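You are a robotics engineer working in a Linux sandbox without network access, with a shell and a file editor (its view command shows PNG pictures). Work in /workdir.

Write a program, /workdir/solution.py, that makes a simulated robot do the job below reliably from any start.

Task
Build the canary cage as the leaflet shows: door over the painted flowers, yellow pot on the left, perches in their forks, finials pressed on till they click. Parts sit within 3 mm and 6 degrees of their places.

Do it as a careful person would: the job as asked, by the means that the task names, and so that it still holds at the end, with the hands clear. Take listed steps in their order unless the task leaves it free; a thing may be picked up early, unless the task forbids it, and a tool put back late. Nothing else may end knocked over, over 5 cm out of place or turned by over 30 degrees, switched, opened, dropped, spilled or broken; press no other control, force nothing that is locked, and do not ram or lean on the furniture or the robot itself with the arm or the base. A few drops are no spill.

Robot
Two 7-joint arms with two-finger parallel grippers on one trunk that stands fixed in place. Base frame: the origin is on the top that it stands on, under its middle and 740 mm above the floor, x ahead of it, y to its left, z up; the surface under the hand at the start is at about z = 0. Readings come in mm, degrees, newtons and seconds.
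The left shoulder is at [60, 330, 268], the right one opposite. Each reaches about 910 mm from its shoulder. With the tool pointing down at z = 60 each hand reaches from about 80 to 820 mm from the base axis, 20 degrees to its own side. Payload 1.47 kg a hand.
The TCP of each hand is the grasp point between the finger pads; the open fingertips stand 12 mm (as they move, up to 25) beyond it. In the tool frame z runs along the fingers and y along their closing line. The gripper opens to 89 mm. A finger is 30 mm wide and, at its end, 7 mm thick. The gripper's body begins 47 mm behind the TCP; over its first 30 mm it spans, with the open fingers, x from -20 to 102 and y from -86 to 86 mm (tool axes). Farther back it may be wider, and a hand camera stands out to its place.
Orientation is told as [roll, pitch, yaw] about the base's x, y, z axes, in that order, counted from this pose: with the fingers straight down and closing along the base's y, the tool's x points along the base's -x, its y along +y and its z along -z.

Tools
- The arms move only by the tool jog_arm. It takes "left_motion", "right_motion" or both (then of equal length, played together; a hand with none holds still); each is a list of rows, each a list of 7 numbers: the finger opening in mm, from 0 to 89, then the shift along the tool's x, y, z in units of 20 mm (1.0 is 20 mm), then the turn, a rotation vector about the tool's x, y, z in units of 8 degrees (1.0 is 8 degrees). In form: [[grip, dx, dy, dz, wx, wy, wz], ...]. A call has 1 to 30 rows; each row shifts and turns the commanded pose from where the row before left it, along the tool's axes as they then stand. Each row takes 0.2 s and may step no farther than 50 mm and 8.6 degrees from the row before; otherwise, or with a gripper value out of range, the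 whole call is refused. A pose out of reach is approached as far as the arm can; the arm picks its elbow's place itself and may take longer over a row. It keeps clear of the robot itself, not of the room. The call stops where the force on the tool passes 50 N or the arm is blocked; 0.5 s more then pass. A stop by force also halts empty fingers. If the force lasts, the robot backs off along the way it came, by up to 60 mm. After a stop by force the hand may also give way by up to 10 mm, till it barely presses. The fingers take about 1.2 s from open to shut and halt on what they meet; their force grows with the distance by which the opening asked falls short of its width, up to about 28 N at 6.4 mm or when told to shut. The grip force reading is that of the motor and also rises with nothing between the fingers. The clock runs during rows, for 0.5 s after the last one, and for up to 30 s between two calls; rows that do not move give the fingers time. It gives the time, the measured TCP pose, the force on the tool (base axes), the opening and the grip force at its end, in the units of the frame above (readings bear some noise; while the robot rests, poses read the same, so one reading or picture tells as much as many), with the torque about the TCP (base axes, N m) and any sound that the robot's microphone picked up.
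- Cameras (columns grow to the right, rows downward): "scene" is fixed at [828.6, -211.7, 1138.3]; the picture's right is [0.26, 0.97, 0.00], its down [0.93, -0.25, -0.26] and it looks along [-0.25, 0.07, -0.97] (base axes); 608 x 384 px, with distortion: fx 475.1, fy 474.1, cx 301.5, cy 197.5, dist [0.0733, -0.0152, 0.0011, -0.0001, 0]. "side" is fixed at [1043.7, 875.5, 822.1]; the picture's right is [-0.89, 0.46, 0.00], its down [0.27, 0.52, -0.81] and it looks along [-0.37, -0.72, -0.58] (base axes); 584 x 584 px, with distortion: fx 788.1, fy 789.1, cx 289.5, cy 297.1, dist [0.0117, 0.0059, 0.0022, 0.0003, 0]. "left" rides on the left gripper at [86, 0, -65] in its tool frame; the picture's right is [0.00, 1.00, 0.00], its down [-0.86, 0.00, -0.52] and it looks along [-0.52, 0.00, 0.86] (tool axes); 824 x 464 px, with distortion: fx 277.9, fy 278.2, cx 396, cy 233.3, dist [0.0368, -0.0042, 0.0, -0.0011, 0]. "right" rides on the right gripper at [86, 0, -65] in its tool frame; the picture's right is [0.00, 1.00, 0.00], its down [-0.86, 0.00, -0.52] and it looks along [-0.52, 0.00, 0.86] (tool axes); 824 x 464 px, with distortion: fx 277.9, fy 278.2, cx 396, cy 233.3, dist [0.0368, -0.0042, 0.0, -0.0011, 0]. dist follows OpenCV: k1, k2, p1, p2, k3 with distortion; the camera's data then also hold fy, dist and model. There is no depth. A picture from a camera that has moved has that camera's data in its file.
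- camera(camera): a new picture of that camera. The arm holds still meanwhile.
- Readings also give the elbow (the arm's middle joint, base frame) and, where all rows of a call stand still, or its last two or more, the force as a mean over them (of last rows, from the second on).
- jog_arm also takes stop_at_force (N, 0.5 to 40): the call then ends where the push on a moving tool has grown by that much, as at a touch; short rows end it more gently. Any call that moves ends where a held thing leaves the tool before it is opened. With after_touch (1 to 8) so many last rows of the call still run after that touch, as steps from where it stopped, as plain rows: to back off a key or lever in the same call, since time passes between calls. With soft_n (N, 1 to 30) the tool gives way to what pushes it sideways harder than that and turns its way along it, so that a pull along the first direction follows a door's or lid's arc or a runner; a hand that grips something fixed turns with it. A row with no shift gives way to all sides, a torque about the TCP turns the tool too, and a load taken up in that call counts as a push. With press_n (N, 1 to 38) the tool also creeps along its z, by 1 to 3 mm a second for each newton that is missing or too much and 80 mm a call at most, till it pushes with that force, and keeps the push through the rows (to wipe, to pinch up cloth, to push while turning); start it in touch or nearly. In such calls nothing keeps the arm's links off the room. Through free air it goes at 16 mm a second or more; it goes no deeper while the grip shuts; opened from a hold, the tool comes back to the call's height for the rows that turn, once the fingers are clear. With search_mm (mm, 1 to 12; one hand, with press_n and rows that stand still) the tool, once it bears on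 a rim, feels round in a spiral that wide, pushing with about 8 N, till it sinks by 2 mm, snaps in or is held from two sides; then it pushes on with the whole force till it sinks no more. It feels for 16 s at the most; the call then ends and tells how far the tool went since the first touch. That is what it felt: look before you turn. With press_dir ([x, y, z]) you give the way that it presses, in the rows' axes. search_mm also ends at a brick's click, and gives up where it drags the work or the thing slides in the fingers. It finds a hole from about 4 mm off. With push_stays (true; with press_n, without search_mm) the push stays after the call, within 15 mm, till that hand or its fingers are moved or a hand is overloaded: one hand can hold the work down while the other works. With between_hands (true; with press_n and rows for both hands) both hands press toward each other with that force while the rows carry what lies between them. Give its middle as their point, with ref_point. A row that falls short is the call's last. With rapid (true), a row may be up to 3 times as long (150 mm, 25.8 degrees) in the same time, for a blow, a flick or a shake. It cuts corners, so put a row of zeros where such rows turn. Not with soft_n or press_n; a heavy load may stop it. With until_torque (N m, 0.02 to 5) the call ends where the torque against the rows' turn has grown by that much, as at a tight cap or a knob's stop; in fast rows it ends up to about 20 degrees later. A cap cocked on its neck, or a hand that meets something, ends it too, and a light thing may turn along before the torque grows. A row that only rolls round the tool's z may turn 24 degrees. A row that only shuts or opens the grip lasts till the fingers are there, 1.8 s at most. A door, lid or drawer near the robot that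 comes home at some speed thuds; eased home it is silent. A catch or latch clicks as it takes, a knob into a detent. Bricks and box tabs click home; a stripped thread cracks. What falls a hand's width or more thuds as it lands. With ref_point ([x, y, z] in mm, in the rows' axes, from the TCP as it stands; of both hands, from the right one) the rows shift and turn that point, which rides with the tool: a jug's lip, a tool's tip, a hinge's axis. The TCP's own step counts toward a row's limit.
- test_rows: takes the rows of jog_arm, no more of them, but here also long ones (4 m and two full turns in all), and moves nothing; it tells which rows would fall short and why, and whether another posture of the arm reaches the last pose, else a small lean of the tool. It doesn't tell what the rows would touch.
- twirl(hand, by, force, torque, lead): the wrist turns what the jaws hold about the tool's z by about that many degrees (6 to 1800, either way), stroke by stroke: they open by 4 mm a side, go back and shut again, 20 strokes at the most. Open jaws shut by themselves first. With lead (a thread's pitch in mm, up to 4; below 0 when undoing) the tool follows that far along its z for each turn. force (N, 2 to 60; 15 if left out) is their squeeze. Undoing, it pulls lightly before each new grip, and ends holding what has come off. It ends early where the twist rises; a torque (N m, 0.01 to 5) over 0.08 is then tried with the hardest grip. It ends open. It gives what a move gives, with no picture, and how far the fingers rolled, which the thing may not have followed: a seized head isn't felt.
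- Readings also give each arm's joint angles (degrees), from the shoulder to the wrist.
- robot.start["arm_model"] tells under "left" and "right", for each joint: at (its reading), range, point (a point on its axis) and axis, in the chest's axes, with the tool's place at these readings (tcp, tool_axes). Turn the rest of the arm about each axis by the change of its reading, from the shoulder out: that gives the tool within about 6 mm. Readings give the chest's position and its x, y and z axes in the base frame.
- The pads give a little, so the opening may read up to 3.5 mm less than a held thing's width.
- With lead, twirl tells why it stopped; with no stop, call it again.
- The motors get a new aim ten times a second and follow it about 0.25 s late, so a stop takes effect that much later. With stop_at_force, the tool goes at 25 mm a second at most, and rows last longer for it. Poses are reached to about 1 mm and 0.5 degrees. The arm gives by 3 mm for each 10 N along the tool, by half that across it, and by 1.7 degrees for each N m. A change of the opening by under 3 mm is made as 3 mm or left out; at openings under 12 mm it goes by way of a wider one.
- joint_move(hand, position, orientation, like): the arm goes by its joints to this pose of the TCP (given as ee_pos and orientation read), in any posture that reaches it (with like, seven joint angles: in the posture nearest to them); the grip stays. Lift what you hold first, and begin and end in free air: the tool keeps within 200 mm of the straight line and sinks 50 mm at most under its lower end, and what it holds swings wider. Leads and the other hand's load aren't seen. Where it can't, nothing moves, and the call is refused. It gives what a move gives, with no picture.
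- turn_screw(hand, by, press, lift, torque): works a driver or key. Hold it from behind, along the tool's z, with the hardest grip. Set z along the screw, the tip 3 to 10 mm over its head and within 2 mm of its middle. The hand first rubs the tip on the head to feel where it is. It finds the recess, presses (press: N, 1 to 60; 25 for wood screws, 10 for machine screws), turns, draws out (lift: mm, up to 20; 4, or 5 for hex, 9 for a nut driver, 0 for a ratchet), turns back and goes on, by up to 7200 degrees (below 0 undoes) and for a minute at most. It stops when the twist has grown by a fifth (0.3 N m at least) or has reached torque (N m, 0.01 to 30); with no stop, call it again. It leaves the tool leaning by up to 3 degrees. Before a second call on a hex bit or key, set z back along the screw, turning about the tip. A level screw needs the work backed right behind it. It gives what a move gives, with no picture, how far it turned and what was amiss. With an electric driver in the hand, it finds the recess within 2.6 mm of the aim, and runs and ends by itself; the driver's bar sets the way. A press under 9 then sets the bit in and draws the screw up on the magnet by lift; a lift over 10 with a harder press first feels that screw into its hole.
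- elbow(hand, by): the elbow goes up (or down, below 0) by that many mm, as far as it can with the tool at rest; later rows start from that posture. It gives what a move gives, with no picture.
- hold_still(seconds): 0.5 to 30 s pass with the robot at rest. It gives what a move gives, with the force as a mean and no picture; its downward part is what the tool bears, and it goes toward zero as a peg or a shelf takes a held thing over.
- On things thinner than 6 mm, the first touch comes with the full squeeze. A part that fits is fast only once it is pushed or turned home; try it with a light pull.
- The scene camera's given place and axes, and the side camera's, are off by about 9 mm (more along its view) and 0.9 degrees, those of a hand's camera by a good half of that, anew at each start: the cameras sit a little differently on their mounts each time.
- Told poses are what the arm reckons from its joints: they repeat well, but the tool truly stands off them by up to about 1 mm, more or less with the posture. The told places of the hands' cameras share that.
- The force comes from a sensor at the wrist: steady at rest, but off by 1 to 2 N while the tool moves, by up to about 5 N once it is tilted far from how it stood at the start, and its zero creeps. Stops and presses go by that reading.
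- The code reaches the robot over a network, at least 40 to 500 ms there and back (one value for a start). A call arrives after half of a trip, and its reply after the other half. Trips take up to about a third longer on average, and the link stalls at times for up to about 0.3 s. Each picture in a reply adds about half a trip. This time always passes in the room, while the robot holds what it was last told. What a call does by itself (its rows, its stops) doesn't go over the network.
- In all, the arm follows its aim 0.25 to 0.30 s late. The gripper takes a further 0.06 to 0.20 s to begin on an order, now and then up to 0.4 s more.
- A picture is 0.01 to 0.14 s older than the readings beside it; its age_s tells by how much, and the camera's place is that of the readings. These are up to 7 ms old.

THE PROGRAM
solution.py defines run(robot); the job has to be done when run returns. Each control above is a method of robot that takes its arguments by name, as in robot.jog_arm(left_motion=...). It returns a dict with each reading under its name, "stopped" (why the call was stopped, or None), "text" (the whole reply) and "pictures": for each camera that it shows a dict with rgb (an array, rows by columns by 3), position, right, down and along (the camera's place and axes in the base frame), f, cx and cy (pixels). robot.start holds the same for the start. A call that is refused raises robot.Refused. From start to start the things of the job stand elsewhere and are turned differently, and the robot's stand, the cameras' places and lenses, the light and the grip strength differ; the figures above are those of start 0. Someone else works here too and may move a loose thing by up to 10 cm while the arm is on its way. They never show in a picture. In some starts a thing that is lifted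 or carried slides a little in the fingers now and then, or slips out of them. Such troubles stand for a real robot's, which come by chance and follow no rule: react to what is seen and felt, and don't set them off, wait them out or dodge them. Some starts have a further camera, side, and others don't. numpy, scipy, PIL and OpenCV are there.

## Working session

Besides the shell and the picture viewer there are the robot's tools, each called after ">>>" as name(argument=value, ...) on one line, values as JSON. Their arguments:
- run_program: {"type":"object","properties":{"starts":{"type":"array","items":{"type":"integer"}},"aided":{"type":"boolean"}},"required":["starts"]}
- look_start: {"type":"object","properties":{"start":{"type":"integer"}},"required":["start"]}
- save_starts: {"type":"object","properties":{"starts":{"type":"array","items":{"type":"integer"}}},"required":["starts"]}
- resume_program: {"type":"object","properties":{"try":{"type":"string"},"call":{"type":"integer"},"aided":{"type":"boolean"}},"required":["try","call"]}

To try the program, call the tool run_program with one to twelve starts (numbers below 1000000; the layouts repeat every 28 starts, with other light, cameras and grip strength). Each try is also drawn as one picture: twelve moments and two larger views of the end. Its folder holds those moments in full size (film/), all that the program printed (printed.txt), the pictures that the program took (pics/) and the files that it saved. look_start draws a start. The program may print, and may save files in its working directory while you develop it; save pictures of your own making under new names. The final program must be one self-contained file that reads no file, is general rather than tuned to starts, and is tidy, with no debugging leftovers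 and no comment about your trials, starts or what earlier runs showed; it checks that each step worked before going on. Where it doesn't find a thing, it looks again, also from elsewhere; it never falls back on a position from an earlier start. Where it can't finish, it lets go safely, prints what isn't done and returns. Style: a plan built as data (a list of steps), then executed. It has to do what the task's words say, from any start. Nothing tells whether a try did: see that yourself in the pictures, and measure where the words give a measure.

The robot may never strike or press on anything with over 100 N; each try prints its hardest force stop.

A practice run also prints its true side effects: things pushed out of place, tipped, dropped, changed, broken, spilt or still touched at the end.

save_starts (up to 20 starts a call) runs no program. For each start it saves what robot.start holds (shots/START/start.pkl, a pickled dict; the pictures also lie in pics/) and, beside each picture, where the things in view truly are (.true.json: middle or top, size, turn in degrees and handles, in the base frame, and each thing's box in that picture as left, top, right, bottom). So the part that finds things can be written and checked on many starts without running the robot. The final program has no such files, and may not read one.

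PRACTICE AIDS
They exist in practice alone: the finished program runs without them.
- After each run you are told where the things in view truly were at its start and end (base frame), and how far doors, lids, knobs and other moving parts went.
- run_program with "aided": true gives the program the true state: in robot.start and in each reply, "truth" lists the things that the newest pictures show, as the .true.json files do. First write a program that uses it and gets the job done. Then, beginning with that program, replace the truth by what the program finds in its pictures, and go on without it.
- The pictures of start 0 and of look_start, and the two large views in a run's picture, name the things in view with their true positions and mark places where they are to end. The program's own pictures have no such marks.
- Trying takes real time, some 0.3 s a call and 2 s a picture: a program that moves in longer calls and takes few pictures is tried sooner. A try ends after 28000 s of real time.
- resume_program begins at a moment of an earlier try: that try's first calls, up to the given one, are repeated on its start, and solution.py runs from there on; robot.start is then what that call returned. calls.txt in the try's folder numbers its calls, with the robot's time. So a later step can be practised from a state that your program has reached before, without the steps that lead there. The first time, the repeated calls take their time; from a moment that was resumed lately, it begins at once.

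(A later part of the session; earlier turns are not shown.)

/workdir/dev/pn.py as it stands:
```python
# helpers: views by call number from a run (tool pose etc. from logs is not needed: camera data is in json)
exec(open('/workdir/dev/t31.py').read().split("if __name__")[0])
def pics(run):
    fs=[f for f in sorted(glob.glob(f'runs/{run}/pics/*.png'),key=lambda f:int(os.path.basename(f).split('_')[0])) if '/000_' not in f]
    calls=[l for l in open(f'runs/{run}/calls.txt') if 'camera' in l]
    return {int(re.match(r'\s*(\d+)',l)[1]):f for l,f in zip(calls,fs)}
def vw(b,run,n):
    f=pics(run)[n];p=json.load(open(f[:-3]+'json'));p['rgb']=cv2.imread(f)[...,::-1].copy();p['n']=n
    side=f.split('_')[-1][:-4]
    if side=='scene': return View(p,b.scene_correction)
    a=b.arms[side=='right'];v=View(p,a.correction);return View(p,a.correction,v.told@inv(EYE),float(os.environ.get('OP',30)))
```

```bash
cd /workdir; grep -v "^fit\|^ *fit" runs/035_start73/log.txt | cut -c1-220 | sed -n 1,200p | grep -v "hold_still\|camera\|joint_move" | head -120; cat dev/t59.py; cat dev/z_log.py
```

```text
== 14 back panel fitted  call 414  real 0
 LEG back panel right final c3.3 at[-28.    0.  145.6] z[0.0, 0.0, -1.0] (533.9 96.7 15.0|-88.9|[0.0, 0.01, 1.0])>(590.4 -162.4 34.4|95.9|[0.0, 0.0, 1.0]) 0.5s
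 > take
   #415 t651 jog r3 [ 320.  -460.   429.9] w20.0 F[0.2 0.  1. ] j3=0   
   #416 t652 joi l [589.8 183.6 344.9] w34.1 F[ 0.2  0.1 -0.3] j3=-0   
   #417 t654 joi l [480.8 371.4 412.8] w34.1 F[ 0.2 -0.2  0.1] j3=-1   
   #418 t655 joi l [319.7 459.8 429.6] w34.1 F[ 0.4 -0.1  0. ] j3=-1   
   #419 t656 joi r [ 487.  -352.5  410.2] w20.0 F[ 0.2 -0.4  1.3] j3=0   
   #420 t658 joi r [ 582.5 -135.   336.9] w20.0 F[0.1 0.1 0.6] j3=0   
   #421 t659 joi r [534.1 126.1 215.5] w20.0 F[0.  0.1 0.7] j3=2   
   #424 t661 jog r1 [533.9 125.6 215. ] w20.0 F[ 0.2 -0.1  1.1] j3=1   
   #425 t664 jog r10 [534.5 125.8 169.6] w20.0 F[ 0.2 -0.2  1.2] j3=1 {'stop_at_force': 6.0}  
   #426 t665 jog r5 [534.3 125.5 160.1] w20.0 F[ 0.1 -0.1  1. ] j3=1 {'stop_at_force': 6.0}  
   #429 t668 jog r3 [534.3 125.6 160.4] w6.0 F[-0.2 -0.3  1.1] j3=1   
   #430 t670 jog r4 [534.5 125.3 190.4] w6.0 F[ 0.3 -0.4  0.2] j3=2   
 > put
 > aim
   #431 t673 jog r10 [491.2  83.1 391. ] w6.0 F[0.1 0.3 0.6] j3=3   
   #432 t675 joi r [557.4 -34.1 392.3] w6.0 F[ 0.  -0.2  0.5] j3=0   
   #433 t677 joi r [ 590.9 -160.7  390.3] w6.0 F[ 0.1 -0.1  0.7] j3=-3   
   #434 t678 jog r1 [ 591.  -160.8  378.2] w6.0 F[ 0.3 -0.1  0.8] j3=-3   
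 > look_across
   #437 t682 joi l [449.1 382.7 419.2] w34.1 F[ 0.1 -0.2 -0.1] j3=0   
   #438 t683 joi l [526.6 168.9 416.2] w34.1 F[ 0.2 -0.4 -0.2] j3=0   
   #439 t686 joi l [ 433.2 -120.9  401.8] w34.1 F[-0.2 -0.1 -0.4] j3=17   
   #442 t690 joi l [527.5 167.9 415.5] w34.1 F[-0.3 -0.3 -0.1] j3=3   
   #443 t692 joi l [448.  380.7 419.3] w34.1 F[ 0.2 -0.1  0.4] j3=0   
   #444 t693 joi l [320.2 458.3 430.1] w34.1 F[ 0.7 -0.2  0. ] j3=-0   
   #445 t695 jog r6 [ 591.6 -160.1  348.6] w6.0 F[ 0.2 -0.1  0.9] j3=-3 {'stop_at_force': 4.5}  
   #448 t698 jog r7 [ 594.7 -189.8  348.3] w6.0 F[0.3 0.1 0.6] j3=-4 {'stop_at_force': 4.5}  
 < aim True
 > lower
   #449 t700 jog r6 [ 595.6 -196.7  329.2] w6.0 F[0.9 0.1 0.4] j3=-5 {'stop_at_force': 6.0}  
   #450 t703 jog r11 [ 595.9 -197.   325.3] w6.0 F[0.5 0.2 1.9] j3=-5 {'stop_at_force': 3.0} stopped in row 9 (right hand): the force on the tool changed by as much as was asked; the commanded pose now lies on the row's 
   #451 t704 jog r2 [ 596.1 -196.   328.8] w6.0 F[ 0.3 -0.1  0.3] j3=-4 {'stop_at_force': 6.0}  
   #452 t707 joi l [490.2 362.2 414. ] w34.1 F[ 0.2 -0.2  0.1] j3=-1   
   #453 t708 joi l [609.3 184.9 347.3] w34.1 F[ 0.5 -0.1  0.2] j3=2   
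   #454 t710 joi l [629.2 -35.3 233.8] w34.1 F[ 1.  -0.2 -0.2] j3=3   
   #455 t712 jog l2 [628.9 -34.4 194.4] w34.1 F[ 0.3 -0.2  0.3] j3=4   
 PEEK move3 stop0 457 [404.4 194.1] [('corner', [600.0, -268.0, 102.0], 95.0, 0), ('corner', [580.0, -59.0, 102.0], -175.0, 0), ('back p', [586.0, -166.0, 254.0], 95.0, 3)]
   #458 t714 jog l3 [629.4 -34.3 273.4] w34.1 F[0.4 0.1 0.2] j3=4   
   #459 t716 joi l [513.2  21.6 404.4] w34.1 F[ 0.2 -0.2  0. ] j3=1   
   #460 t719 joi l [386.6 120.9 482.3] w34.1 F[ 0.2 -0.2  0.2] j3=2   
   #461 t721 joi l [494.5  25.5 378.6] w34.1 F[-0.1  0.1  0. ] j3=7   
   #462 t722 joi l [527.9 -71.6 274. ] w34.1 F[ 0.1  0.1 -0.2] j3=1   
   #463 t724 jog l3 [528.  -71.9 193.4] w34.1 F[ 0.  -0.2  0.3] j3=-0   
 PEEK move3 stop0 465 [401.8 189.1] [('corner', [600.0, -268.0, 102.0], 95.0, 0), ('corner', [580.0, -59.0, 102.0], -175.0, 0), ('back p', [586.0, -166.0, 254.0], 95.0, 3)]
   #466 t727 jog l4 [528.3 -72.7 314.2] w34.1 F[-0.2  0.   0.1] j3=2   
   #467 t729 joi l [527.2 284.  384.7] w34.1 F[ 0.  -0.2 -0.2] j3=0   
   #468 t731 joi l [321.1 459.7 429.9] w34.1 F[ 0.1 -0.1  0.2] j3=-1   
   #469 t733 jog r11 [ 596.6 -197.1  325.2] w6.0 F[-0.1  0.   1.5] j3=-5 {'stop_at_force': 3.0} stopped in row 8 (right hand): the force on the tool changed by as much as was asked; the commanded pose now lies on the row
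   #470 t736 joi l [494.  363.2 401.9] w34.1 F[ 0.1 -0.2  0.1] j3=-1   
   #471 t738 joi l [612.7 184.1 321.4] w34.1 F[ 0.5 -0.1  0.3] j3=1   
   #472 t740 joi l [628.4 -34.  193.1] w34.1 F[0.3 0.1 0.2] j3=3   
 PEEK move4 stop1 474 [401.6 194.2] [('corner', [600.0, -268.0, 102.0], 96.0, 0), ('corner', [580.0, -59.0, 102.0], -175.0, 0), ('back p', [586.0, -167.0, 250.0], 95.0, 3)]
   #475 t742 jog l3 [627.6 -32.7 273.1] w34.1 F[ 0.3 -0.2  0.1] j3=4   
   #476 t745 joi l [513.2  21.8 401.9] w34.1 F[ 0.3  0.1 -0.1] j3=0   
   #477 t747 joi l [385.9 121.7 481.8] w34.1 F[ 0.4 -0.2 -0.1] j3=1   
   #478 t749 joi l [493.8  25.2 378.7] w34.1 F[ 0.1  0.  -0.2] j3=7   
   #479 t750 joi l [527.6 -71.7 273.2] w34.1 F[ 0.   0.2 -0.3] j3=-0   
   #480 t752 jog l3 [527.5 -71.5 193.2] w34.1 F[-0.3 -0.1  0.1] j3=-2   
 PEEK move4 stop1 482 [403.5 188.3] [('corner', [600.0, -268.0, 102.0], 95.0, 0), ('corner', [580.0, -59.0, 102.0], -175.0, 0), ('back p', [586.0, -167.0, 250.0], 95.0, 3)]
   #483 t754 jog l4 [527.2 -70.6 313.3] w34.1 F[-0.1  0.3 -0.1] j3=0   
   #484 t757 joi l [526.9 283.5 384.5] w34.1 F[0.4 0.  0. ] j3=0   
   #485 t759 joi l [321.2 459.3 430.3] w34.1 F[ 0.1 -0.1 -0.1] j3=-1   
   #486 t760 jog r2 [ 593.2 -196.   329.2] w6.0 F[ 0.1 -0.1  0.2] j3=-4 {'stop_at_force': 6.0}  
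   #487 t762 joi l [492.8 361.8 413.4] w34.1 F[ 0.5  0.  -0.3] j3=-1   
   #488 t764 joi l [610.1 186.6 347.3] w34.1 F[0.2 0.  0. ] j3=1   
   #489 t767 joi l [629.2 -34.7 233.8] w34.1 F[ 0.1  0.3 -0.2] j3=2   
   #490 t768 jog l2 [629.6 -34.8 194.1] w34.1 F[0.3 0.  0. ] j3=3   
 PEEK move5 stop0 492 [404.1 193.7] [('corner', [600.0, -268.0, 102.0], 95.0, 0), ('corner', [580.0, -59.0, 102.0], -175.0, 0), ('back p', [583.0, -166.0, 254.0], 95.0, 3)]
   #493 t770 jog l3 [629.3 -34.4 272.3] w34.1 F[ 0.1 -0.1 -0.1] j3=4   
   #494 t772 joi l [513.7  21.8 402.1] w34.1 F[ 0.3  0.1 -0.2] j3=1   
   #495 t774 joi l [385.9 121.5 482.2] w34.1 F[ 0.2  0.  -0.2] j3=2   
   #496 t776 joi l [493.8  25.2 379.2] w34.1 F[-0.1  0.3  0. ] j3=7   
   #497 t778 joi l [527.3 -71.6 273.8] w34.1 F[-0.2  0.1  0. ] j3=0   
   #498 t779 jog l3 [527.4 -71.3 193.2] w34.1 F[-0.2  0.2 -0.3] j3=-1   
 PEEK move5 stop0 500 [403.2 188.1] [('corner', [600.0, -268.0, 102.0], 95.0, 0), ('corner', [580.0, -59.0, 102.0], -175.0, 0), ('back p', [583.0, -167.0, 254.0], 95.0, 3)]
   #501 t782 jog l4 [527.4 -71.9 313.5] w34.1 F[ 0.2 -0.4 -0.6] j3=1   
   #502 t784 joi l [540.9 124.1 398.4] w34.1 F[-0.2 -0.3 -0.1] j3=-6   
   #503 t786 joi l [444.  275.1 482.8] w34.1 F[ 0.3 -0.1 -0.1] j3=-3   
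   #504 t788 joi l [320.8 460.  430.8] w34.1 F[ 0.   0.  -0.2] j3=-1   
   #505 t790 jog r10 [ 593.6 -196.3  318.8] w6.0 F[-0.2 -0.4  0.6] j3=-4 {'stop_at_force': 3.0}  
   #506 t793 joi l [491.3 364.  414.4] w34.1 F[-0.1  0.2  0. ] j3=-1   
   #507 t795 joi l [609.8 186.4 345.9] w34.1 F[ 0.1 -0.2 -0.2] j3=2   
   #508 t798 joi l [629.  -33.9 233.6] w34.1 F[ 0.1  0.1 -0.1] j3=2   
   #509 t799 jog l2 [628.7 -34.6 193.3] w34.1 F[0.1 0.2 0. ] j3=3   
 PEEK move6 stop0 511 [404.2 194.2] [('corner', [600.0, -268.0, 102.0], 96.0, 0), ('corner', [580.0, -59.0, 102.0], -175.0, 0), ('back p', [583.0, -166.0, 244.0], 95.0, 3)]
   #512 t802 jog l3 [628.5 -34.3 273.5] w34.1 F[0.2 0.1 0. ] j3=4   
   #513 t804 joi l [513.2  21.6 402.9] w34.1 F[ 0.2  0.  -0.2] j3=0   
   #514 t806 joi l [386.1 121.2 482.5] w34.1 F[ 0.1 -0.1 -0.2] j3=1   
   #515 t808 joi l [494.1  25.8 378.8] w34.1 F[0.2 0.  0.1] j3=6   
   #516 t810 joi l [528.4 -71.2 274.1] w34.1 F[-0.3  0.1 -0.3] j3=-1   
   #517 t811 jog l3 [527.6 -72.  193.5] w34.1 F[-0.1  0.1 -0.1] j3=-2   
 PEEK move6 stop0 519 [401.2 188.4] [('corner', [600.0, -268.0, 102.0], 96.0, 0), ('corner', [580.0, -59.0, 102.0], -175.0, 0), ('back p', [583.0, -166.0, 244.0], 95.0, 3)]
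   #520 t813 jog l4 [527.5 -71.7 313.1] w34.1 F[-0.1 -0.1 -0.4] j3=0   
   #521 t816 joi l [541.3 124.3 398.3] w34.1 F[ 0.1  0.2 -0.4] j3=-6   
   #522 t817 joi l [443.7 275.3 481.6] w34.1 F[0.2 0.  0.1] j3=-0   
   #523 t819 joi l [320.4 459.4 430.2] w34.1 F[ 0.3 -0.2 -0.2] j3=-0   
   #524 t820 jog r1 [ 593.8 -198.   318.4] w6.0 F[-0.6 -0.6  0.2] j3=-5 {'stop_at_force': 6.0}  
   #525 t822 joi l [495.2 360.7 402.2] w34.1 F[ 0.1  0.1 -0.2] j3=-1   
   #526 t824 joi l [614.2 182.9 321.5] w34.1 F[0.4 0.2 0.1] j3=4   
   #527 t826 joi l [630.3 -34.6 193.8] w34.1 F[ 0.4  0.1 -0.1] j3=2   
 PEEK move7 stop0 529 [406.3 193. ] [('corner', [600.0, -268.0, 102.0], 96.0, 0), ('corner', [580.0, -59.0, 102.0], -175.0, 0), ('back p', [584.0, -168.0, 243.0], 95.0, 3)]
   #530 t829 jog l2 [630.2 -34.9 233.6] w34.1 F[0.3 0.1 0. ] j3=3   
   #531 t831 joi l [514.7  19.3 382. ] w34.1 F[ 0.3 -0.3  0.1] j3=1   
   #532 t832 joi l [386.5 121.4 483.3] w34.1 F[-0.1 -0.1  0.2] j3=2   
   #533 t834 joi l [502.9  24.4 359.2] w34.1 F[ 0.   0.  -0.4] j3=7   
   #534 t836 joi l [527.8 -71.6 233.6] w34.1 F[-0.1  0.  -0.1] j3=0   
   #535 t837 jog l2 [528.2 -71.3 193.9] w34.1 F[ 0.  -0.1 -0.2] j3=-0   
 PEEK move7 stop0 537 [402.6 189.6] [('corner', [600.0, -269.0, 102.0], 96.0, 0), ('corner', [580.0, -59.0, 102.0], -175.0, 0), ('back p', [584.0, -169.0, 243.0], 95.0, 3)]
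   #538 t840 jog l4 [527.8 -70.8 314. ] w34.1 F[-0.3  0.3  0.1] j3=2   
   #539 t842 joi l [527.3 285.  384.8] w34.1 F[-0.3  0.  -0.2] j3=0   
   #540 t844 joi l [320.9 459.7 429.9] w34.1 F[0.3 0.1 0.2] j3=-0   
   #541 t846 jog r9 [ 593.  -190.7  314.7] w6.0 F[ 0.  -0.7  0.4] j3=-4 {'stop_at_force': 3.0}  
   #542 t847 jog r1 [ 593.  -189.3  312.9] w6.0 F[-0.1 -0.6  0.5] j3=-4   
   #543 t850 jog r15 [ 592.5 -188.9  253.1] w6.0 F[-0.4 -0.4  0.4] j3=-4 {'stop_at_force': 6.0}  
   #544 t854 joi l [533.6 285.3 332.5] w34.1 F[-0.1  0.2  0. ] j3=0   
   #545 t855 joi l [540.5 -29.8 195.9] w34.1 F[0.  0.2 0.3] j3=0   
 PEEK swayed 547 [402.3 189.4] [('corner', [599.0, -268.0, 102.0], 95.0, 0), ('corner', [580.0, -59.0, 102.0], -175.0, 0), ('back p', [583.0, -164.0, 176.0], 95.0, 0)]
exec(open('/workdir/dev/pn.py').read())
run=sys.argv[1];ps=pics(run)
ims=[cv2.imread(ps[int(n)]) for n in sys.argv[4:]]
show(ims,int(sys.argv[2]),int(sys.argv[3]))


# ======================= dev only =======================
import sys as _sys, time as _time, pickle as _pickle, os as _os, traceback as _tb
np.set_printoptions(precision=1, suppress=True, linewidth=200)
_L = open('log.txt', 'w'); _S = {'n': 0, 'pic': 0, 'b': None, 'ov': 0}
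_FITS = open('fits.pkl', 'wb')
def _log(*a): print(*a, file=_L, flush=True)
def _desc(p): return '(%.1f %.1f %.1f|%.1f|%s)' % (*p[:3, 3], np.degrees(np.arctan2(p[1, 0], p[0, 0])), np.round(p[:3, 2], 2).tolist())
def _name(model):
    for p in _S['b'].parts.values():
        if p.model is model: return p.name.split()[0] if model in () or p.name[-1].isdigit() else p.name
    return '?'
_call = Link.call
def _c(self, control, **k):
    _S['n'] += 1
    r = _call(self, control, **k)
    side = k.get('hand') or ('left' if 'left_motion' in k else 'right' if 'right_motion' in k else None)
    if side:
        n = len(k.get(side + '_motion', []))
        opt = {a: b for a, b in k.items() if a in ('stop_at_force', 'press_n', 'search_mm', 'soft_n')}
        snd = [l[:120] for l in r['text'].split('\n') if 'heard' in l]
        if 'press_n' in k: open('press.txt', 'a').write(r['text'] + '\n\n')
        _log('   #%d t%.0f %s %s%s %s w%.1f F%s j3=%.0f' % (_S['n'], r['time'], control[:3], side[0], n or '', np.array(r[side + '_ee_pos']), r[side + '_grip_width'], np.array(r[side + '_contact_force']), r[side + '_joint angles'][2]), opt or '', r['stopped'] or '', snd or '')
    return r
Link.call = _c
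def _p(self, camera):
    _S['n'] += 1; _S['pic'] += 1
    r = self.robot.camera(camera=camera); _S['truth'] = r.get('truth')
    pic = r['pictures'][camera]; pic['n'] = _S['n']; pic['k'] = _S['pic']
    return pic
Link.picture = _p
def _truth(model, pose):
    T = _S.get('truth'); T = T.get('things') if isinstance(T, dict) else T
    if not T: return ''
    P = np.vstack([apply(s.pose, grid(*[(-h, h) for h in s.half])) for s in model.solids]); c = apply(pose, ((P.min(0) + P.max(0)) / 2)[None])[0]
    t = min(T, key=lambda t: norm(t['centre'] - c))
    return 'T%s t%s' % (t['centre'] - c, t['tilt']) if norm(t['centre'] - c) < 30 else ''
_vi = View.__init__
def _v(self, picture, correction, *a): _vi(self, picture, correction, *a); self.cast = correction[9:].copy()
View.__init__ = _v
_fit = fit
def fit(views, model, pose, solids, spread, frame=None, riders=()):
    t = _time.process_time(); r = _fit(views, model, pose, solids, spread, frame, riders)
    who = _sys._getframe(1).f_code.co_name; up = _sys._getframe(2).f_code.co_name
    if who[0] == '<': who, up = up, _sys._getframe(3).f_code.co_name
    if who == 'measure': who, up = (up, _sys._getframe(4).f_code.co_name)
    if who == 'measure_load': who += str(_sys._getframe(1).f_locals.get('slide', [0])[0])
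    if who not in ('scored', 'calibrate') or 'self' in _sys._getframe(1).f_locals:
        fr = shift(*apply(pose, model.middle[None])[0]) if frame is None else frame
        _log('  fit %s<%s %s pics%s sup %.2f n%d d%s -> %s %.1fs' % (who, up, _name(model), [v.picture['n'] for v in views], r.support, r.count, as_six(inv(fr) @ r.pose @ inv(pose) @ fr), _desc(r.pose), _time.process_time() - t), _truth(model, r.pose))
        _pickle.dump(dict(who=who, up=up, name=_name(model), pose=pose, solids=[(s.pose, s.half, s.round) for s in solids], spread=spread, frame=frame, riders=[(_name(m), l) for m, l in riders], views=[(v.picture['n'], v.picture['k'], np.r_[v.correction, getattr(v, 'cast', (0, 0))], v.tool, getattr(v, 'opening', 89)) for v in views], out=r.pose, sup=r.support), _FITS); _FITS.flush()
        if _OVERLAYS and views:
            _S['ov'] += 1; v = views[-1]; im = cv2.resize(v.picture['rgb'][..., ::-1], None, fx=2, fy=2, interpolation=cv2.INTER_CUBIC); us = []
            for m, l in [(model, np.eye(4)), *riders]:
                E = Edges(v, m, r.pose @ l, solids).scan(4); o, w = E.match(.6); us += list(E.pixels)
                for u, ww in zip(E.pixels, w): cv2.circle(im, tuple(int(round(((a + .5) * 2 - .5) * 8)) for a in u), 8, (255, 0, 255) if ww > .4 else (0, 255, 255), -1, cv2.LINE_AA, 3)
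            if us:
                lo = np.maximum(np.min(us, 0) * 2 - 70, 0).astype(int); hi = (np.max(us, 0) * 2 + 70).astype(int); im = im[lo[1]:hi[1], lo[0]:hi[0]]
            _os.makedirs('ov', exist_ok=True); cv2.imwrite('ov/%04d_%s_%s.jpg' % (v.picture['n'], who, _name(model).replace(' ', '')), im)
    return r
_rec = recognise
def recognise(views, model, solids, near, radius, *a, **k):
    t = _time.process_time(); r = _rec(views, model, solids, near, radius, *a, **k)
    _log('  recognise %s pics%s r%d' % (_name(model), [v.picture['n'] for v in views], radius), *['%.2f/%.2f/%d%s' % (s, f.support, f.count, _desc(f.pose)) for s, f in r[:3]], '%.1fs' % (_time.process_time() - t))
    return r
_cal = calibrate
def calibrate(*a):
    r = _cal(*a); _log('  calibrate', np.round(r[0], 2).tolist(), _desc(r[1]), '%.2f' % r[2]); return r
_cc = colour_cast
def colour_cast(*a):
    r = _cc(*a); _log('  cast', np.round(r, 2).tolist()); return r
_flo = flower_contrast
def flower_contrast(*a):
    r = _flo(*a); _log('  flowers', r); return r
_pl = plan_leg
def plan_leg(arms, part, *a, **k):
    t = _time.process_time(); r = _pl(arms, part, *a, **k)
    first = r
    while True:
        _log(' LEG', part.name, r and '%s %s c%.1f at%s z%s %s>%s' % (r.arm.side, 'relay' if r.relay else 'final' if r.seat.final else 'rest', r.cost, r.grasp.tool[:3, 3], np.round(r.grasp.tool[:3, 2], 2).tolist(), _desc(r.source), _desc(r.goal)), '%.1fs' % (_time.process_time() - t))
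        r = r and r.relay
        if not r: return first
_rng = np.random.default_rng()
_tk = Builder.take
def _take(self, part, leg):
    _tk(self, part, leg)
    kind = part.name.split()[-1] if not part.name[-1].isdigit() else part.name.split()[-2]
    n = _S.setdefault('drops', {})
    if _rng.random() < _DROPS.get(kind, 0) and n.get(kind, 0) < 2 and part.name not in n and part is not self.base:
        n[kind] = n.get(kind, 0) + 1; n[part.name] = 1
        _S['drop'] = _rng.integers(1, 14)
_fo = Arm.follow
def _follow(self, poses, **o):
    if self.load is not None and _S.get('drop') and not o and len(poses) > 1 and norm((poses[-1] - self.aim)[:3, 3]) > 20:
        if _S['drop'] <= len(poses):
            k = _S.pop('drop'); _fo(self, poses[:k]); load, op = self.load, self.opening
            _log(' !! DEV DROP', load.name, _desc(load.pose)); self.load = None
            self.grip(self.width + 5); self.load = load; self.grip(op)
            return _fo(self, poses[k:])
        _S['drop'] -= len(poses)
    return _fo(self, poses, **o)
Builder.take = _take; Arm.follow = _follow
_lo = Builder.lower
def _lower(self, *a): _S.pop('drop', None); return _lo(self, *a)
Builder.lower = _lower
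_ti = Trouble.__init__
def _t(self, *a): _ti(self, *a); _log(' !!', type(self).__name__, *a)
Trouble.__init__ = _t
def _wrap(name):
    f = getattr(Builder, name)
    def g(self, *a, **k):
        _log(' >', name); r = f(self, *a, **k)
        if r is not None: _log(' <', name, r)
        return r
    setattr(Builder, name, g)
for _n in ('take', 'put', 'lower', 'sits_right', 'locate', 'recover', 'verify', 'find_again', 'hand_over', 'set_down', 'look_across', 'aim'):
    if hasattr(Builder, _n): _wrap(_n)
def _state(b):
    nm = lambda h: None if h is None else getattr(h, 'name', None) or h.side
    return dict(parts={n: (nm(p.holder), p.local, {k: v for k, v in vars(p).items() if k not in ('name', 'model', 'holder', 'local')}) for n, p in b.parts.items()}, arms=[(a.correction, a.opening, a.shoulder) for a in b.arms], scene=b.scene_correction, n=_S['n'])
def run(robot):
    first = 0
    if _RESUME:
        st = _pickle.loads(_RESUME); first = st['index']; _S['n'] = st['n']
        robot.start.setdefault('arm_model', {s: {'point': [a[2] - robot.start['chest position']]} for s, a in zip(('left', 'right'), st['arms'])})
    b = _S['b'] = Builder(robot); plan = make_plan(b)
    if _RESUME:
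        for n, (h, l, more) in st['parts'].items(): b.parts[n].holder, b.parts[n].local = b.parts.get(h), l; vars(b.parts[n]).update(more)
        for a, (c, o, _) in zip(b.arms, st['arms']): a.correction, a.opening = np.r_[c, 0, 0][:11], o
        b.scene_correction = np.r_[st["scene"], 0, 0][:11]
    t0 = _time.time(); _os.makedirs('st', exist_ok=True)
    for index, (text, action, arguments) in list(enumerate(plan))[first:_LAST]:
        if index in _SKIP: continue
        _log('== %d %s  call %d  real %.0f' % (index, text, _S['n'], _time.time() - t0))
        _pickle.dump({**_state(b), 'index': index}, open('st/%d.pkl' % index, 'wb'))
        try: action(*arguments)
        except Trouble as trouble:
            print('Stopped at', text, ':', trouble); _log('== 99 stand down call 0 real 0'); b.stand_down(); return
        except Exception:
            _log(_tb.format_exc()); print('CRASH', text, _tb.format_exc()[-300:]); return
    print('built', _S['n'], 'calls', round(_time.time() - t0), 's')
```

```bash
cd /workdir; cat src/b_vision.py
```

```text
# -------------------------------------------------------------------------------------- vision

# Ranges of ln(red / green), ln(blue / green) and ln(brightness / that of the table).
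COLOURS = {
    'green': [((-1.2, -0.25), (-0.45, -0.02), (-2.0, 1.0))],
    'red': [((0.4, 1.3), (-0.6, 0.05), (-2.0, 1.0))],
    'mat': [((-0.6, -0.13), (0.07, 0.32), (-1.5, 1.0))],
    'blue': [((-1.4, -0.1), (0.31, 1.3), (-2.0, 1.2)), ((-0.3, -0.08), (0.16, 0.4), (0.35, 1.2))],
    'yellow': [((-0.05, 0.35), (-2.2, -0.6), (-2.0, 1.5)), ((-0.02, 0.12), (-0.7, -0.25), (0.2, 1.5))],
    'wood': [((0.08, 0.42), (-0.85, -0.25), (-2.0, 1.5))],
    'bark': [((0.2, 0.7), (-0.5, -0.05), (-1.6, 0.1)), ((0.08, 0.7), (-0.5, 0.0), (-1.6, -0.22))],
    'sand': [((-0.09, 0.09), (-0.26, -0.05), (0.1, 1.2))],
    'grey': [((-0.12, 0.12), (-0.2, 0.1), (-1.0, 1.2))],
    'white': [((-0.12, 0.12), (-0.14, 0.1), (0.25, 1.5)), ((-0.1, 0.04), (-0.08, 0.04), (-1.3, 0.3))],
    'black': [((-0.3, 0.3), (-0.3, 0.3), (-4.0, -0.4))],
    'table': [((-0.01, 0.2), (-0.34, -0.06), (-0.8, 0.5))],
    'paper': [((-0.14, 0.1), (-0.09, 0.12), (0.0, 1.5))],
}
SOFTNESS = 0.06, 0.05, 0.15
TABLE_TONES = 0.06, -0.13
# A camera's correction holds its place, turn, focal length (%), centre (pixels) and colour cast.
GEOMETRY, CAST = slice(0, 9), slice(9, 11)
CAMERA_SPREAD = np.array([5, 5, 7, 0.6, 0.6, 0.6, 0.4, 0.8, 0.8])
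POSTURE_SPREAD = np.array([0.6, 0.6, 0.6, 0.15, 0.15, 0.15])      # the tool off its told pose
PROFILE_STEP, EDGE_NOISE = 0.5, 0.7     # pixels
BLEED = 0.4                             # pixels by which a whole outline may look wider
DRIFT = 0.8                             # pixels by which a whole picture may disagree with others
KNOWN = 0.2                             # weight of a colour that known things account for
CERTAIN = 0.95                          # score of a fit that ends the search for a better one
TABLE = (50, -780), (950, 780)          # corners of the area in which things are looked for
random = np.random.default_rng(1)


class View:
    """A picture with its camera; for a hand's camera also with the tool's pose and its opening."""

    def __init__(self, picture, correction, tool=None, opening=89.0):
        self.picture, self.tool, self.opening = picture, tool, opening
        self.cover = [] if tool is None else [solid.moved(tool) for solid in finger_solids(opening)]
        axes = np.array([picture[name] for name in ('right', 'down', 'along')]).T
        self.told = shift(*picture['position'])
        self.told[:3, :3] = Rotation.from_matrix(axes).as_matrix()
        self.correct(correction[GEOMETRY])
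        self.light = cv2.GaussianBlur((picture['rgb'] / np.float32(255)) ** 2, (0, 0), 0.7)
        self.corner = np.array(self.light.shape[1::-1]) - 1
        red, green, blue = np.moveaxis(np.log(np.sqrt(self.light) + 0.016), -1, 0)
        red, blue = red - correction[CAST][0], blue - correction[CAST][1]
        dull = (np.abs(red - green - 0.07) < 0.09) & (np.abs(blue - green + 0.18) < 0.11)
        table = np.percentile(green[dull & (green > -1.7)], 45) if dull.mean() > 0.03 else -0.9
        self.tones = red - green, blue - green, green - table
        self.maps, self.fresh = {}, 1.0

    def correct(self, correction):
        self.correction, self.pose = correction, self.told @ nudge(correction)
        self.eye = self.pose[:3, 3]
        self.focal = np.array([self.picture['f'], self.picture['fy']]) * (1 + correction[6] / 100)
        self.centre = np.array([self.picture['cx'], self.picture['cy']]) - 0.4 + correction[7:]

    def project(self, points):
        local = (points - self.eye) @ self.pose[:3, :3]
        ahead = local[..., Z] > 0.3 * norm(local)
        x, y = np.moveaxis(local[..., :2] / np.maximum(local[..., 2:], 1e-3), -1, 0)
        x, y = np.where(ahead, x, 3.0), np.where(ahead, y, 0.0)
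        k1, k2, p1, p2, k3 = self.picture['dist']
        r = np.minimum(x * x + y * y, 4.0)
        bulge = 1 + r * (k1 + r * (k2 + r * k3))
        return self.centre + self.focal * np.stack([
            x * bulge + 2 * p1 * x * y + p2 * (r + 2 * x * x),
            y * bulge + 2 * p2 * x * y + p1 * (r + 2 * y * y)], -1)

    def inside(self, pixels, border=4):
        return np.all((pixels > border) & (pixels < self.corner - border), -1)

    def sees(self, points, solids):
        seen = self.inside(self.project(points))
        seen[seen] = ~hidden_by(self.cover + list(solids), points[seen], self.eye)
        return seen

    def without(self, solids):
        """The same view, in which colours count for little where these solids account for them."""
        other = copy.copy(self)
        other.maps, other.fresh = {}, np.ones(self.light.shape[:2], np.float32)
        for solid in solids:
            pixels = self.project(solid.skin())
            pixels = pixels[self.inside(pixels, -60)]
            if len(pixels) > 2:
                cv2.fillConvexPoly(other.fresh, cv2.convexHull(np.rint(pixels).astype(np.int32)), KNOWN)
        other.fresh = cv2.erode(other.fresh, np.ones((3, 3)))
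        return other

    def pick(self, image, pixels):
        """The values of the pixels nearest to these places."""
        column, row = np.moveaxis(np.clip(np.rint(pixels), 0, self.corner).astype(int), -1, 0)
        return image[row, column]

    def colour(self, *names):
        """How well each pixel shows one of the colours, from 0 to 1."""
        for name in set(names) - set(self.maps):
            within = [[np.minimum(tone - low, high - tone) / soft
                       for tone, (low, high), soft in zip(self.tones, ranges, SOFTNESS)]
                      for ranges in COLOURS[name]]
            self.maps[name] = np.clip(np.min(within, 1).max(0) + 0.5, 0, 1) * self.fresh
        return reduce(np.maximum, [self.maps[name] for name in names])


def anneal(score, starts, spread, count=600):
    """A random search from several starts, in ever smaller steps; gives the best row."""
    for scale in (1, 0.6, 0.35, 0.2, 0.1, 0.05):
        parents = starts[random.integers(len(starts), size=count)]
        trials = np.vstack([starts, parents + scale * spread * random.normal(size=parents.shape)])
        starts = trials[np.argsort(-score(trials, scale))[:max(3, int(24 * scale))]]
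    return starts[0]


def likeness(views, model, poses):
    """How well the colours in the pictures agree with the model at each pose; 1 at best."""
    total = 0.0
    for view in views:
        for colour, weight, points in model.marks:
            pixels = view.project(apply(poses, points))
            inside = view.inside(pixels, 0)
            share = np.sum(view.pick(view.colour(colour), pixels) * inside, -1)
            total = total + weight * share / np.maximum(inside.sum(-1), 0.7 * len(points))
    return total / len(views)


def detect(views, model, solids, near=None, radius=None, count=1, grounds=()):
    """Rough poses in which the pictures may show the model lying, each with its likeness."""
    colour, _, points = model.marks[0]
    step = np.clip(model.size / 12, 3, 16)
    low, high = TABLE if near is None else (near[:2] - radius, near[:2] + radius)
    places = grid(*[np.arange(a, b, step) for a, b in zip(low, high)], [0])
    found = []
    for rest, ground in itertools.product(model.rests, (*model.grounds, *grounds)):
        pivot = apply(rest, points).mean(0)
        spots = places + (0, 0, ground + pivot[Z])
        for view in views:
            scale = view.focal[0] / norm(spots.mean(0) - view.eye) if len(spots) else 0
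            blur = np.ones((1 + 2 * int(model.size * scale / 8),) * 2, np.uint8)
            spots = spots[view.pick(cv2.dilate(view.colour(colour), blur), view.project(spots)) > 0.6]
            spots = spots[view.sees(spots, solids)]
        turning = abs(rest[Z, Z]) < 0.99 or not model.round
        yaws = np.arange(0, 360, 30 if model.size < 60 else 8) if turning else [0]
        lying = shift(*-pivot) @ rest

        def score(rows, _=None):
            return likeness(views, model, flat(*rows.T) @ lying)

        rows = np.c_[np.repeat(spots, len(yaws), 0), np.tile(yaws, len(spots))]
        scores = np.concatenate([score(part) for part in np.array_split(rows, 1 + len(rows) // 5000)])
        for _ in range(count):
            if len(rows):
                best = anneal(score, rows[[scores.argmax()]], np.array([step, step, 0, 6 * turning]), 120)
                found.append((score(best[None])[0], flat(*best) @ lying))
                apart = norm(rows[:, :2] - best[:2]) > model.size / 2
                rows, scores = rows[apart], scores[apart]
    return sorted(found, key=lambda item: -item[0])


def detect_anyhow(views, model, solids, near, radius):
    """Rough poses in which pictures from several sides may show the model, however it has fallen.

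    Space is cut into cells, each of which counts as far as the pictures all show the model's
    colour there.  Poses are drawn at random and then jolted toward the cells that count.
    """
    colour, _, points = model.marks[0]
    groups = [(weight, group) for name, weight, group in model.marks if name == colour]
    weights = np.concatenate([np.full(len(group), weight / len(group)) for weight, group in groups])
    marked = np.vstack([group for _, group in groups])
    step, reach = np.clip(max(model.size, radius) / 40, 2, 4), radius + model.size / 2
    low = np.r_[near[:2] - reach, -step]
    high = np.r_[near[:2] + reach, min(near[Z] + reach, POST_TOP + BASE_TOP)]
    cells = np.stack(np.meshgrid(*[np.arange(a, b, step) for a, b in zip(low, high)], indexing='ij'), -1)
    agreed, total, seen = np.ones(cells.shape[:3]), 0, 0
    for view in views:
        pixels = view.project(cells)
        inside = view.inside(pixels, 0) & (view.pick(view.without(view.cover).fresh, pixels) == 1)
        shown = view.pick(view.colour(colour), pixels)
        agreed *= np.where(inside, np.minimum(0.2 + shown / KNOWN, 1), 1)
        total, seen = total + shown * inside, seen + inside
    worth = agreed * total / np.maximum(seen, 0.7 * len(views)) * (cells[..., Z] > 0) * (seen > 1)
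    worth[worth > 0.02] *= distance_to(solids, cells[worth > 0.02]) > 0
    chances = np.maximum(worth - 1.5 * KNOWN, 0).ravel() ** 2
    if not chances.any():
        return []
    worth = np.pad(worth, 1)

    def score(poses, volume):
        index = np.rint((apply(poses, marked) - low) / step).astype(int) + 1
        return volume[tuple(np.moveaxis(np.clip(index, 0, np.array(volume.shape) - 1), -1, 0))] @ weights

    def jolted(poses, scale):
        moves = shift(*(model.middle + scale * random.normal(size=(len(poses), 3))).T)
        turns = random.normal(size=(len(poses), 3)) * 2 * scale / model.size
        moves[:, :3, :3] = Rotation.from_rotvec(turns).as_matrix()
        return poses @ moves @ shift(*-model.middle)

    count = 300000
    yaw, slope, roll = random.uniform(-180, 180, (3, count))
    spots = random.choice(cells.reshape(-1, 3), count, p=chances / chances.sum())
    poses = (shift(*spots.T) @ turn(Z, yaw) @ turn(X, slope)
             @ turn(Y, np.where(np.arange(count) % 2, roll, 0)) @ shift(*-random.choice(points, count).T))
    for scale, kept in zip(np.geomspace(model.size / 25, 1, 16), np.geomspace(4000, 200, 16).astype(int)):
        volume = gaussian_filter(worth, scale / step / 2)
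        if len(poses) == count:
            scores = np.concatenate([score(part, volume) for part in np.array_split(poses, 15)])
        poses = np.tile(poses[np.argsort(-scores)[:kept]], (24000 // kept, 1, 1))
        poses[kept:] = jolted(poses[kept:], scale)
        scores = score(poses, volume).reshape(-1, kept)
        poses, scores = poses[scores.argmax(0) * kept + np.arange(kept)], scores.max(0)
    found = []
    for pose in poses[np.argsort(-scores)]:
        cloud = apply(pose, points)
        if all(norm(cloud[:, None] - apply(other, points)).min(1).max() > model.size / 15 for other in found):
            found.append(pose)
    return found[:10]


def outline(profile, eye):
    """Points that may lie on the outline of a turned surface, with their directions."""
    rows = [circle(r, z, count=int(4 + 2 * r)) for r, z in profile]
    for (r0, z0), (r1, z1) in zip(profile, profile[1:]):
        side = (r0 + (r1 - r0) * (eye[Z] - z0) / (z1 - z0)) / norm(eye[:2])
        for sign in (-1, 1) if abs(side) < 1 else ():
            a = np.arctan2(eye[Y], eye[X]) + sign * np.arccos(side)
            rows.append(line((r0 * np.cos(a), r0 * np.sin(a), z0),
                             (r1 * np.cos(a), r1 * np.sin(a), z1), max(1.5, (z1 - z0) / 20)))
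    return rows


class Edges:
    """Where a picture should show the edges of a model at a pose, and the edges it has there."""

    def __init__(self, view, model, pose, solids):
        eye, own = apply(inv(pose), view.eye[None])[0], model.opaque or model.solids
        rows = np.vstack(model.edges + outline(model.profile, eye))
        sharp = np.arange(len(rows)) < sum(map(len, model.edges))
        points, rays = rows[:, :3], unit(rows[:, :3] - eye)
        aside = np.cross(rays, rows[:, 3:])
        keep = (norm(aside) > 0.1) & ~hidden_by(own, points, eye)
        keep[keep] = view.sees(apply(pose, points[keep]), solids)
        points, rays, aside = points[keep], rays[keep], unit(aside[keep])
        filled = [hidden_by(own, eye + 9 * (points + 1.2 * sign * aside - eye), eye, 0) for sign in (1, -1)]
        inward = filled[0] * 1 - filled[1]
        keep = np.flatnonzero(sharp[keep] | (inward != 0))
        cells = np.floor(view.project(apply(pose, points[keep])) / 1.5)
        keep = keep[np.unique(cells @ (1, 4096), return_index=True)[1]]
        self.view, self.model, self.pose, self.points = view, model, pose, points[keep]
        shaded = view.tool is not None and norm((view.tool - pose)[:3, 3]) < 40
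        self.tint = min(model.tint, 0.2) if shaded else model.tint
        self.outer = inward[keep] != 0      # on the outline; `across` then points into the model
        self.pixels = view.project(apply(pose, self.points))
        along = unit(view.project(apply(pose, self.points + np.cross(aside, rays)[keep])) - self.pixels)
        self.along, self.across = along, along[:, ::-1] * (-1, 1) * np.where(inward[keep] < 0, -1, 1)[:, None]

    def offsets(self, pose):
        """How far across itself each edge is moved in the picture by another pose."""
        return np.sum((self.view.project(apply(pose, self.points)) - self.pixels) * self.across, -1)

    def scan(self, reach):
        """Looks across each edge for steps in the light that have the model's colour on a side."""
        self.steps = PROFILE_STEP * np.arange(-int(reach / PROFILE_STEP), int(reach / PROFILE_STEP) + 1)
        self.strength = self.place = np.zeros((0, len(self.steps)))
        if not len(self.points):
            return self
        wide = np.r_[self.steps[0] + PROFILE_STEP * np.arange(-4, 0), self.steps,
                     self.steps[-1] + PROFILE_STEP * np.arange(1, 5)]
        places = self.pixels[:, None] + self.across[:, None] * wide[:, None]
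        light = sum(cv2.remap(self.view.light, (places + k * self.along[:, None]).astype(np.float32),
                              None, cv2.INTER_LINEAR, borderMode=cv2.BORDER_REPLICATE)
                    for k in (-1, 0, 1))
        slope = norm(light[:, 2:] - light[:, :-2])
        before, at, after = slope[:, 2:-4], slope[:, 3:-3], slope[:, 4:-2]
        contrast = norm(light[:, 8:] - light[:, :-8]) / (norm(light[:, 8:] + light[:, :-8]) + 0.03)
        colour = self.view.pick(self.view.colour(*self.model.colours), places)
        within, beside = colour[:, 8:], colour[:, :-8]
        if self.model is FINIAL:        # in shade it is known only by being brighter than the ground
            brighter = light[:, 8:, 0] > light[:, :-8, 0]
            within, beside = np.maximum(within, 0.6) * brighter, beside * 0.7
        fitting = np.where(self.outer[:, None], within * (1 - 0.6 * beside), np.maximum(within, beside))
        peak = (at > before) & (at >= after)
        self.strength = peak * np.clip(contrast / 0.1 - 0.3, 0, 1) * (1 - self.tint * (1 - fitting))
        self.place = self.steps + PROFILE_STEP / 2 * (before - after) / np.minimum(
            before - 2 * at + after, -1e-9)
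        return self

    def nearness(self, blur):
        """For each place across each edge, how near and how clear a step is, from 0 to 1."""
        gaps = (self.steps[:, None] - self.steps) / blur
        return np.minimum(self.strength @ np.exp(-gaps ** 2 / 2), 1)

    def match(self, blur):
        """The offset of the step that each edge is taken to be, and a weight for it."""
        weights = self.strength * np.exp(-np.minimum(self.place / blur, 20) ** 2 / 2)
        rows, best = np.arange(len(weights)), weights.argmax(1)
        return np.clip(self.place[rows, best], -20, 20), weights[rows, best]


@dataclass
class Fit:
    pose: np.ndarray
    support: float      # share of the expected edges that the pictures show
    count: int          # of the expected edge points


def fit(views, model, pose, solids, spread, frame=None, riders=()):
    """Moves a model to where its edges agree with the pictures.

    `spread` tells how far the pose may be off, in shifts and turns about the axes of `frame`.
    `riders` are further models that move with it, each with its pose on it.
    """
    if not views:
        return Fit(pose, 0.0, 0)
    if frame is None:
        frame = shift(*apply(pose, model.middle[None])[0])
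    spread, six = np.array(spread, float), np.zeros(6)
    pieces, views = [(model, np.eye(4)), *riders], [copy.copy(view) for view in views]

    def posed(values):
        return frame @ nudge(values * spread) @ inv(frame) @ pose

    def sighted():
        now, edges = posed(six), []
        for piece, local in pieces:
            screens = solids + [solid.moved(now @ place) for other, place in pieces
                                if place is not local for solid in other.opaque or other.solids]
            edges += [Edges(view, piece, now @ local, screens) for view in views]
        moves = [posed(six + 0.01 * step) @ inv(now) for step in np.eye(6)]
        slopes = [np.concatenate([e.offsets(move @ e.pose) for e in edges]) for move in moves]
        return edges, np.array(slopes).T * 100

    for width in (1.0, 0.3):
        edges, slopes = sighted()
        if len(slopes) < 6:
            return Fit(pose, 0.0, 0)
        sway = width * np.percentile(norm(slopes), 70)
        reach = np.clip(4 * sway, 4, 70)
        edges, rows, tables = [e.scan(reach) for e in edges], np.arange(len(slopes)), {}

        def score(trials, scale):
            blur = max(0.7, 0.3 * scale * sway)
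            if blur not in tables:
                tables[blur] = np.vstack([e.nearness(blur) for e in edges])
            index = np.rint((trials @ slopes.T - edges[0].steps[0]) / PROFILE_STEP).astype(int)
            values = tables[blur][rows, np.clip(index, 0, len(edges[0].steps) - 1)]
            return values.mean(1) - 0.006 * np.sum((six + trials) ** 2, 1)

        six = six + anneal(score, np.zeros((1, 6)), width * np.ones(6), 2500)
    drift, drifted = DRIFT * (len(views) > 1), np.zeros(2 * len(views))
    for blur in (1.5, 1.2, 0.8, 0.6):
        edges, slopes = sighted()
        offsets, weights = np.hstack([e.scan(4).match(blur) for e in edges])
        drifts = np.vstack([np.kron([e.view is view for view in views], e.across) for e in edges])
        slopes = np.c_[slopes, drift * drifts, BLEED * np.concatenate([e.outer for e in edges])]
        normal = slopes.T * weights / EDGE_NOISE ** 2
        step = np.linalg.solve(normal @ slopes + np.eye(len(normal)), normal @ offsets - np.r_[six, drifted, 0])
        six, drifted = six + step[:6], drifted + step[6:-1]
        for view, pixels in zip(views, drift * step[6:-1].reshape(-1, 2)):
            view.centre = view.centre + pixels
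    return Fit(posed(six), weights.mean() if len(weights) else 0.0, len(weights))


def best_of(views, model, fits):
    """The fit that edges and colours together bear out best."""
    return max(fits, key=lambda found: found.support + likeness(views, model, found.pose) / 2)


def recognise(views, model, solids, near, radius, grounds=(), guesses=(), last=None):
    """The fits of a thing near a place, each with a score; the best comes first.

    `grounds` are heights of further tops that it may lie on, `guesses` poses that it may have,
    and `last` is the pose from which it fell.
    """
    def scored(pose, spread, handicap=0.0):
        found = fit(views, model, pose, solids, spread)
        evidence = found.support * found.count / (found.count + 12)
        skin = apply(found.pose, model.skin)
        gaps = np.minimum(distance_to(solids, skin), skin[:, Z])
        afloat, sunk = gaps.min() - 2, np.mean(gaps < -3)
        handicap += np.clip(afloat / 40, 0, 0.2) + min(sunk, 0.3)
        if model.flips and not model.round and last is not None:
            spun = norm(as_six(inv(last) @ nearest_twin(model, found.pose, last))[3:])
            handicap += 0.2 * max(-found.pose[Z, Z], 0) + 0.05 * spun / 180
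        return evidence + likeness(views, model, found.pose) / 2 - handicap, found

    def best(count):
        return sorted(results, key=lambda item: -item[0])[:count]

    count, sway = 1 if radius < model.size else 3, min(700 / model.size, 10)
    level, free = (4, 4, 0.5, 0.5, 0.5, 2.5 * sway), (4, 4, 4, sway, sway, sway)
    results = [scored(guess, (3, 3, 1, 1.5, 1.5, 2)) for guess in guesses]
    results += [scored(rough, level) for _, rough in detect(views, model, solids, near, radius, count, grounds)[:8 * count]]
    results += [scored(found.pose @ flip, level) for _, found in best(2 * count) for flip in model.flips]
    if len(views) > 1 and not any(score > CERTAIN for score, _ in results):
        roughs = [found.pose for _, found in best(3)] + detect_anyhow(views, model, solids, near, radius)
        results += [scored(rough, free, 0.07) for rough in roughs]
        results += [scored(found.pose @ flip, free, 0.07) for _, found in best(3) for flip in model.flips]
    return best(6)


def calibrate(views, base):
    """Finds the correction of a hand's camera from its pictures of the base and the fingertips.

    Gives the correction, the pose at which this arm sees the base, and the misfit in pixels.
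    """
    model, tool, sets = base.model, views[0].tool, []
    for view in views:
        pose = base.pose
        for _, rough in detect([view], model, [], base.middle, 45)[:1]:
            pose = nearest_twin(model, rough, pose)
        sets.append(Edges(view, model, fit([view], model, pose, [], (5, 5, 5, 1, 1, 2)).pose, []).scan(4))
    spread = np.r_[CAMERA_SPREAD, 30, 30, 5, np.tile(POSTURE_SPREAD, len(views))]

    def arrange(values):
        camera, (x, y, yaw), errors = np.split(values * spread, [9, 12])
        for view in views:
            view.correct(camera)
        return base.pose @ flat(x, y, 0, yaw), errors.reshape(-1, 6)

    def gaps(values):
        pose, errors = arrange(values)
        poses = [pose @ nudge(error) for error in errors] + [tool]
        return np.concatenate([(edges.offsets(pose) - offsets)[weights > 0.3]
                               for edges, pose, (offsets, weights) in zip(sets, poses, matches)])

    def residuals(values, scale):
        gap = gaps(values)
        return np.r_[np.sign(gap) * scale * np.sqrt(np.log1p((gap / scale) ** 2)), values / 2]

    values = np.zeros(len(spread))
    for last in (False, True):
        matches = [edges.match(1.2) for edges in sets]
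        for scale in (20, 2, 0.5):
            values = least_squares(residuals, values, args=(scale,)).x
        pose = arrange(values)[0]
        if not last:
            views[0].cover = []
            seen = fit(views[:1], FINGERS, tool, [], (2, 2, 2, 0, 0, 0), tool).pose
            sets.append(Edges(views[0], FINGERS, seen, []).scan(4))
    return views[0].correction, pose, np.median(np.abs(gaps(values)))


def colour_cast(views, near, solids):
    """How far the colour of the bare table near a place is off its true one."""
    points = near * (1, 1, 0) + grid(range(-300, 100, 15), range(-250, 250, 15), [0])
    points = points[distance_to(solids, points) > 25]
    tones = [view.pick(np.dstack(view.tones[:2]), view.project(points[view.sees(points, solids)]))
             for view in views]
    return np.clip(np.median(np.vstack([*tones, TABLE_TONES]), 0) - TABLE_TONES, -0.1, 0.1)


def flower_contrast(view, pose, solids):
    """How much redder than the paint beside them the flowers' places look; None if hidden."""
    flowers = grid(np.add.outer((-28, 0, 28), (-5, 0, 5)).ravel(), [-90.6], (13, 18, 23))
    bare = grid((-90, -75, -60, 60, 75, 90), [-90.6], (13, 18, 23))
    reds = []
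    for points in (apply(pose, flowers), apply(pose, bare)):
        seen = view.sees(points, solids)
        if seen.mean() < 0.45:
            return None
        reds.append(np.median(view.pick(view.light, view.project(points[seen]))[:, 0]))
    return np.log((reds[0] + 0.002) / (reds[1] + 0.002))


def nearest_twin(model, pose, like):
    """Of the poses in which the model looks as it does at `pose`, the one most like `like`."""
    twins = pose @ model.symmetry
    twin = twins[np.sum(twins[:, :3, :3] * like[:3, :3], (1, 2)).argmax()]
    return twin @ turn(Z, as_six(inv(twin) @ like)[5]) if model.round else twin
```

```bash
cd /workdir; grep -n "#54[4-9]\|#5[5-9][0-9]" runs/035_start73/log.txt | grep " r[0-9]" | cut -c1-200; ls runs/035_start73/pics | tail -25; cat dev/pn.py; cat dev/t67.py
```

```text
141:   #558 t874 jog r17 [ 592.2 -188.8  186.4] w6.0 F[-0.3 -0.8  0.2] j3=-4 {'stop_at_force': 6.0}  
156:   #575 t904 jog r21 [ 592.7 -187.4  348.3] w6.0 F[ 0.  -0.6  0.4] j3=-4   
530_left.png
540_left.json
540_left.png
548_left.json
548_left.png
560_left.json
560_left.png
568_left.json
568_left.png
578_left.json
578_left.png
587_left.json
587_left.png
597_left.json
597_left.png
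604_left.json
604_left.png
613_left.json
613_left.png
621_left.json
621_left.png
630_left.json
630_left.png
638_left.json
638_left.png
# helpers: views by call number from a run (tool pose etc. from logs is not needed: camera data is in json)
exec(open('/workdir/dev/t31.py').read().split("if __name__")[0])
def pics(run):
    fs=[f for f in sorted(glob.glob(f'runs/{run}/pics/*.png'),key=lambda f:int(os.path.basename(f).split('_')[0])) if '/000_' not in f]
    calls=[l for l in open(f'runs/{run}/calls.txt') if 'camera' in l]
    return {int(re.match(r'\s*(\d+)',l)[1]):f for l,f in zip(calls,fs)}
def vw(b,run,n):
    f=pics(run)[n];p=json.load(open(f[:-3]+'json'));p['rgb']=cv2.imread(f)[...,::-1].copy();p['n']=n
    side=f.split('_')[-1][:-4]
    if side=='scene': return View(p,b.scene_correction)
    a=b.arms[side=='right'];v=View(p,a.correction);return View(p,a.correction,v.told@inv(EYE),float(os.environ.get('OP',30)))
import re,sys,glob
# panel lowerings: number of feel strokes, last heights
for d in sorted(glob.glob('/workdir/runs/'+sys.argv[1])):
    step=0;on=False;out=[]
    for l in open(d+'/log.txt'):
        if l.startswith('=='): step=int(l.split()[1])
        if 14<=step<=17:
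            if l.startswith(' > lower'): on=True;mv=[]
            elif l.startswith(' < lower'):
                on=False;ok='True' in l
                st=[(int(m[0]),m[1]) for m in mv if m[2]]
                out.append('%d:%s%s'%(step,'ok' if ok else 'FAIL',[ (round(z-mv[0][0])) for z,n,s in mv if s] ))
            elif on and '#' in l:
                m=re.search(r'jog [lr](\d+) \[(.*?)\]',l)
                if m: mv.append((float(m[2].split()[2]),int(m[1]),'stopped' in l))
    print(d[-7:],' '.join(out).replace(', ',','))
```

```bash
cd /workdir; ls runs/035_start73/pics/*.png | tr '\n' ' ' | sed 's#runs/035_start73/pics/##g'; python - <<'E'
import cv2,glob,numpy as np
fs=sorted(glob.glob('/workdir/runs/035_start73/pics/*left.png'))[-16:]
ims=[]
for f in fs:
    im=cv2.imread(f)[194-45:194+45,403-60:403+60]
    im=cv2.resize(im,None,fx=3.3,fy=3.3,interpolation=cv2.INTER_CUBIC)
    cv2.putText(im,f[-12:-9],(5,20),0,.6,(0,0,255),2);ims.append(im)
cv2.imwrite('/workdir/v/a.png',np.vstack([np.hstack(ims[i:i+4]) for i in range(0,16,4)]))
E
```

```text
459_left.png 468_right.png 473_right.png 482_right.png 487_left.png 493_right.png 504_left.png 512_left.png 521_left.png 530_left.png 540_left.png 548_left.png 560_left.png 568_left.png 578_left.png 587_left.png 597_left.png 604_left.png 613_left.png 621_left.png 630_left.png 638_left.png 
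```

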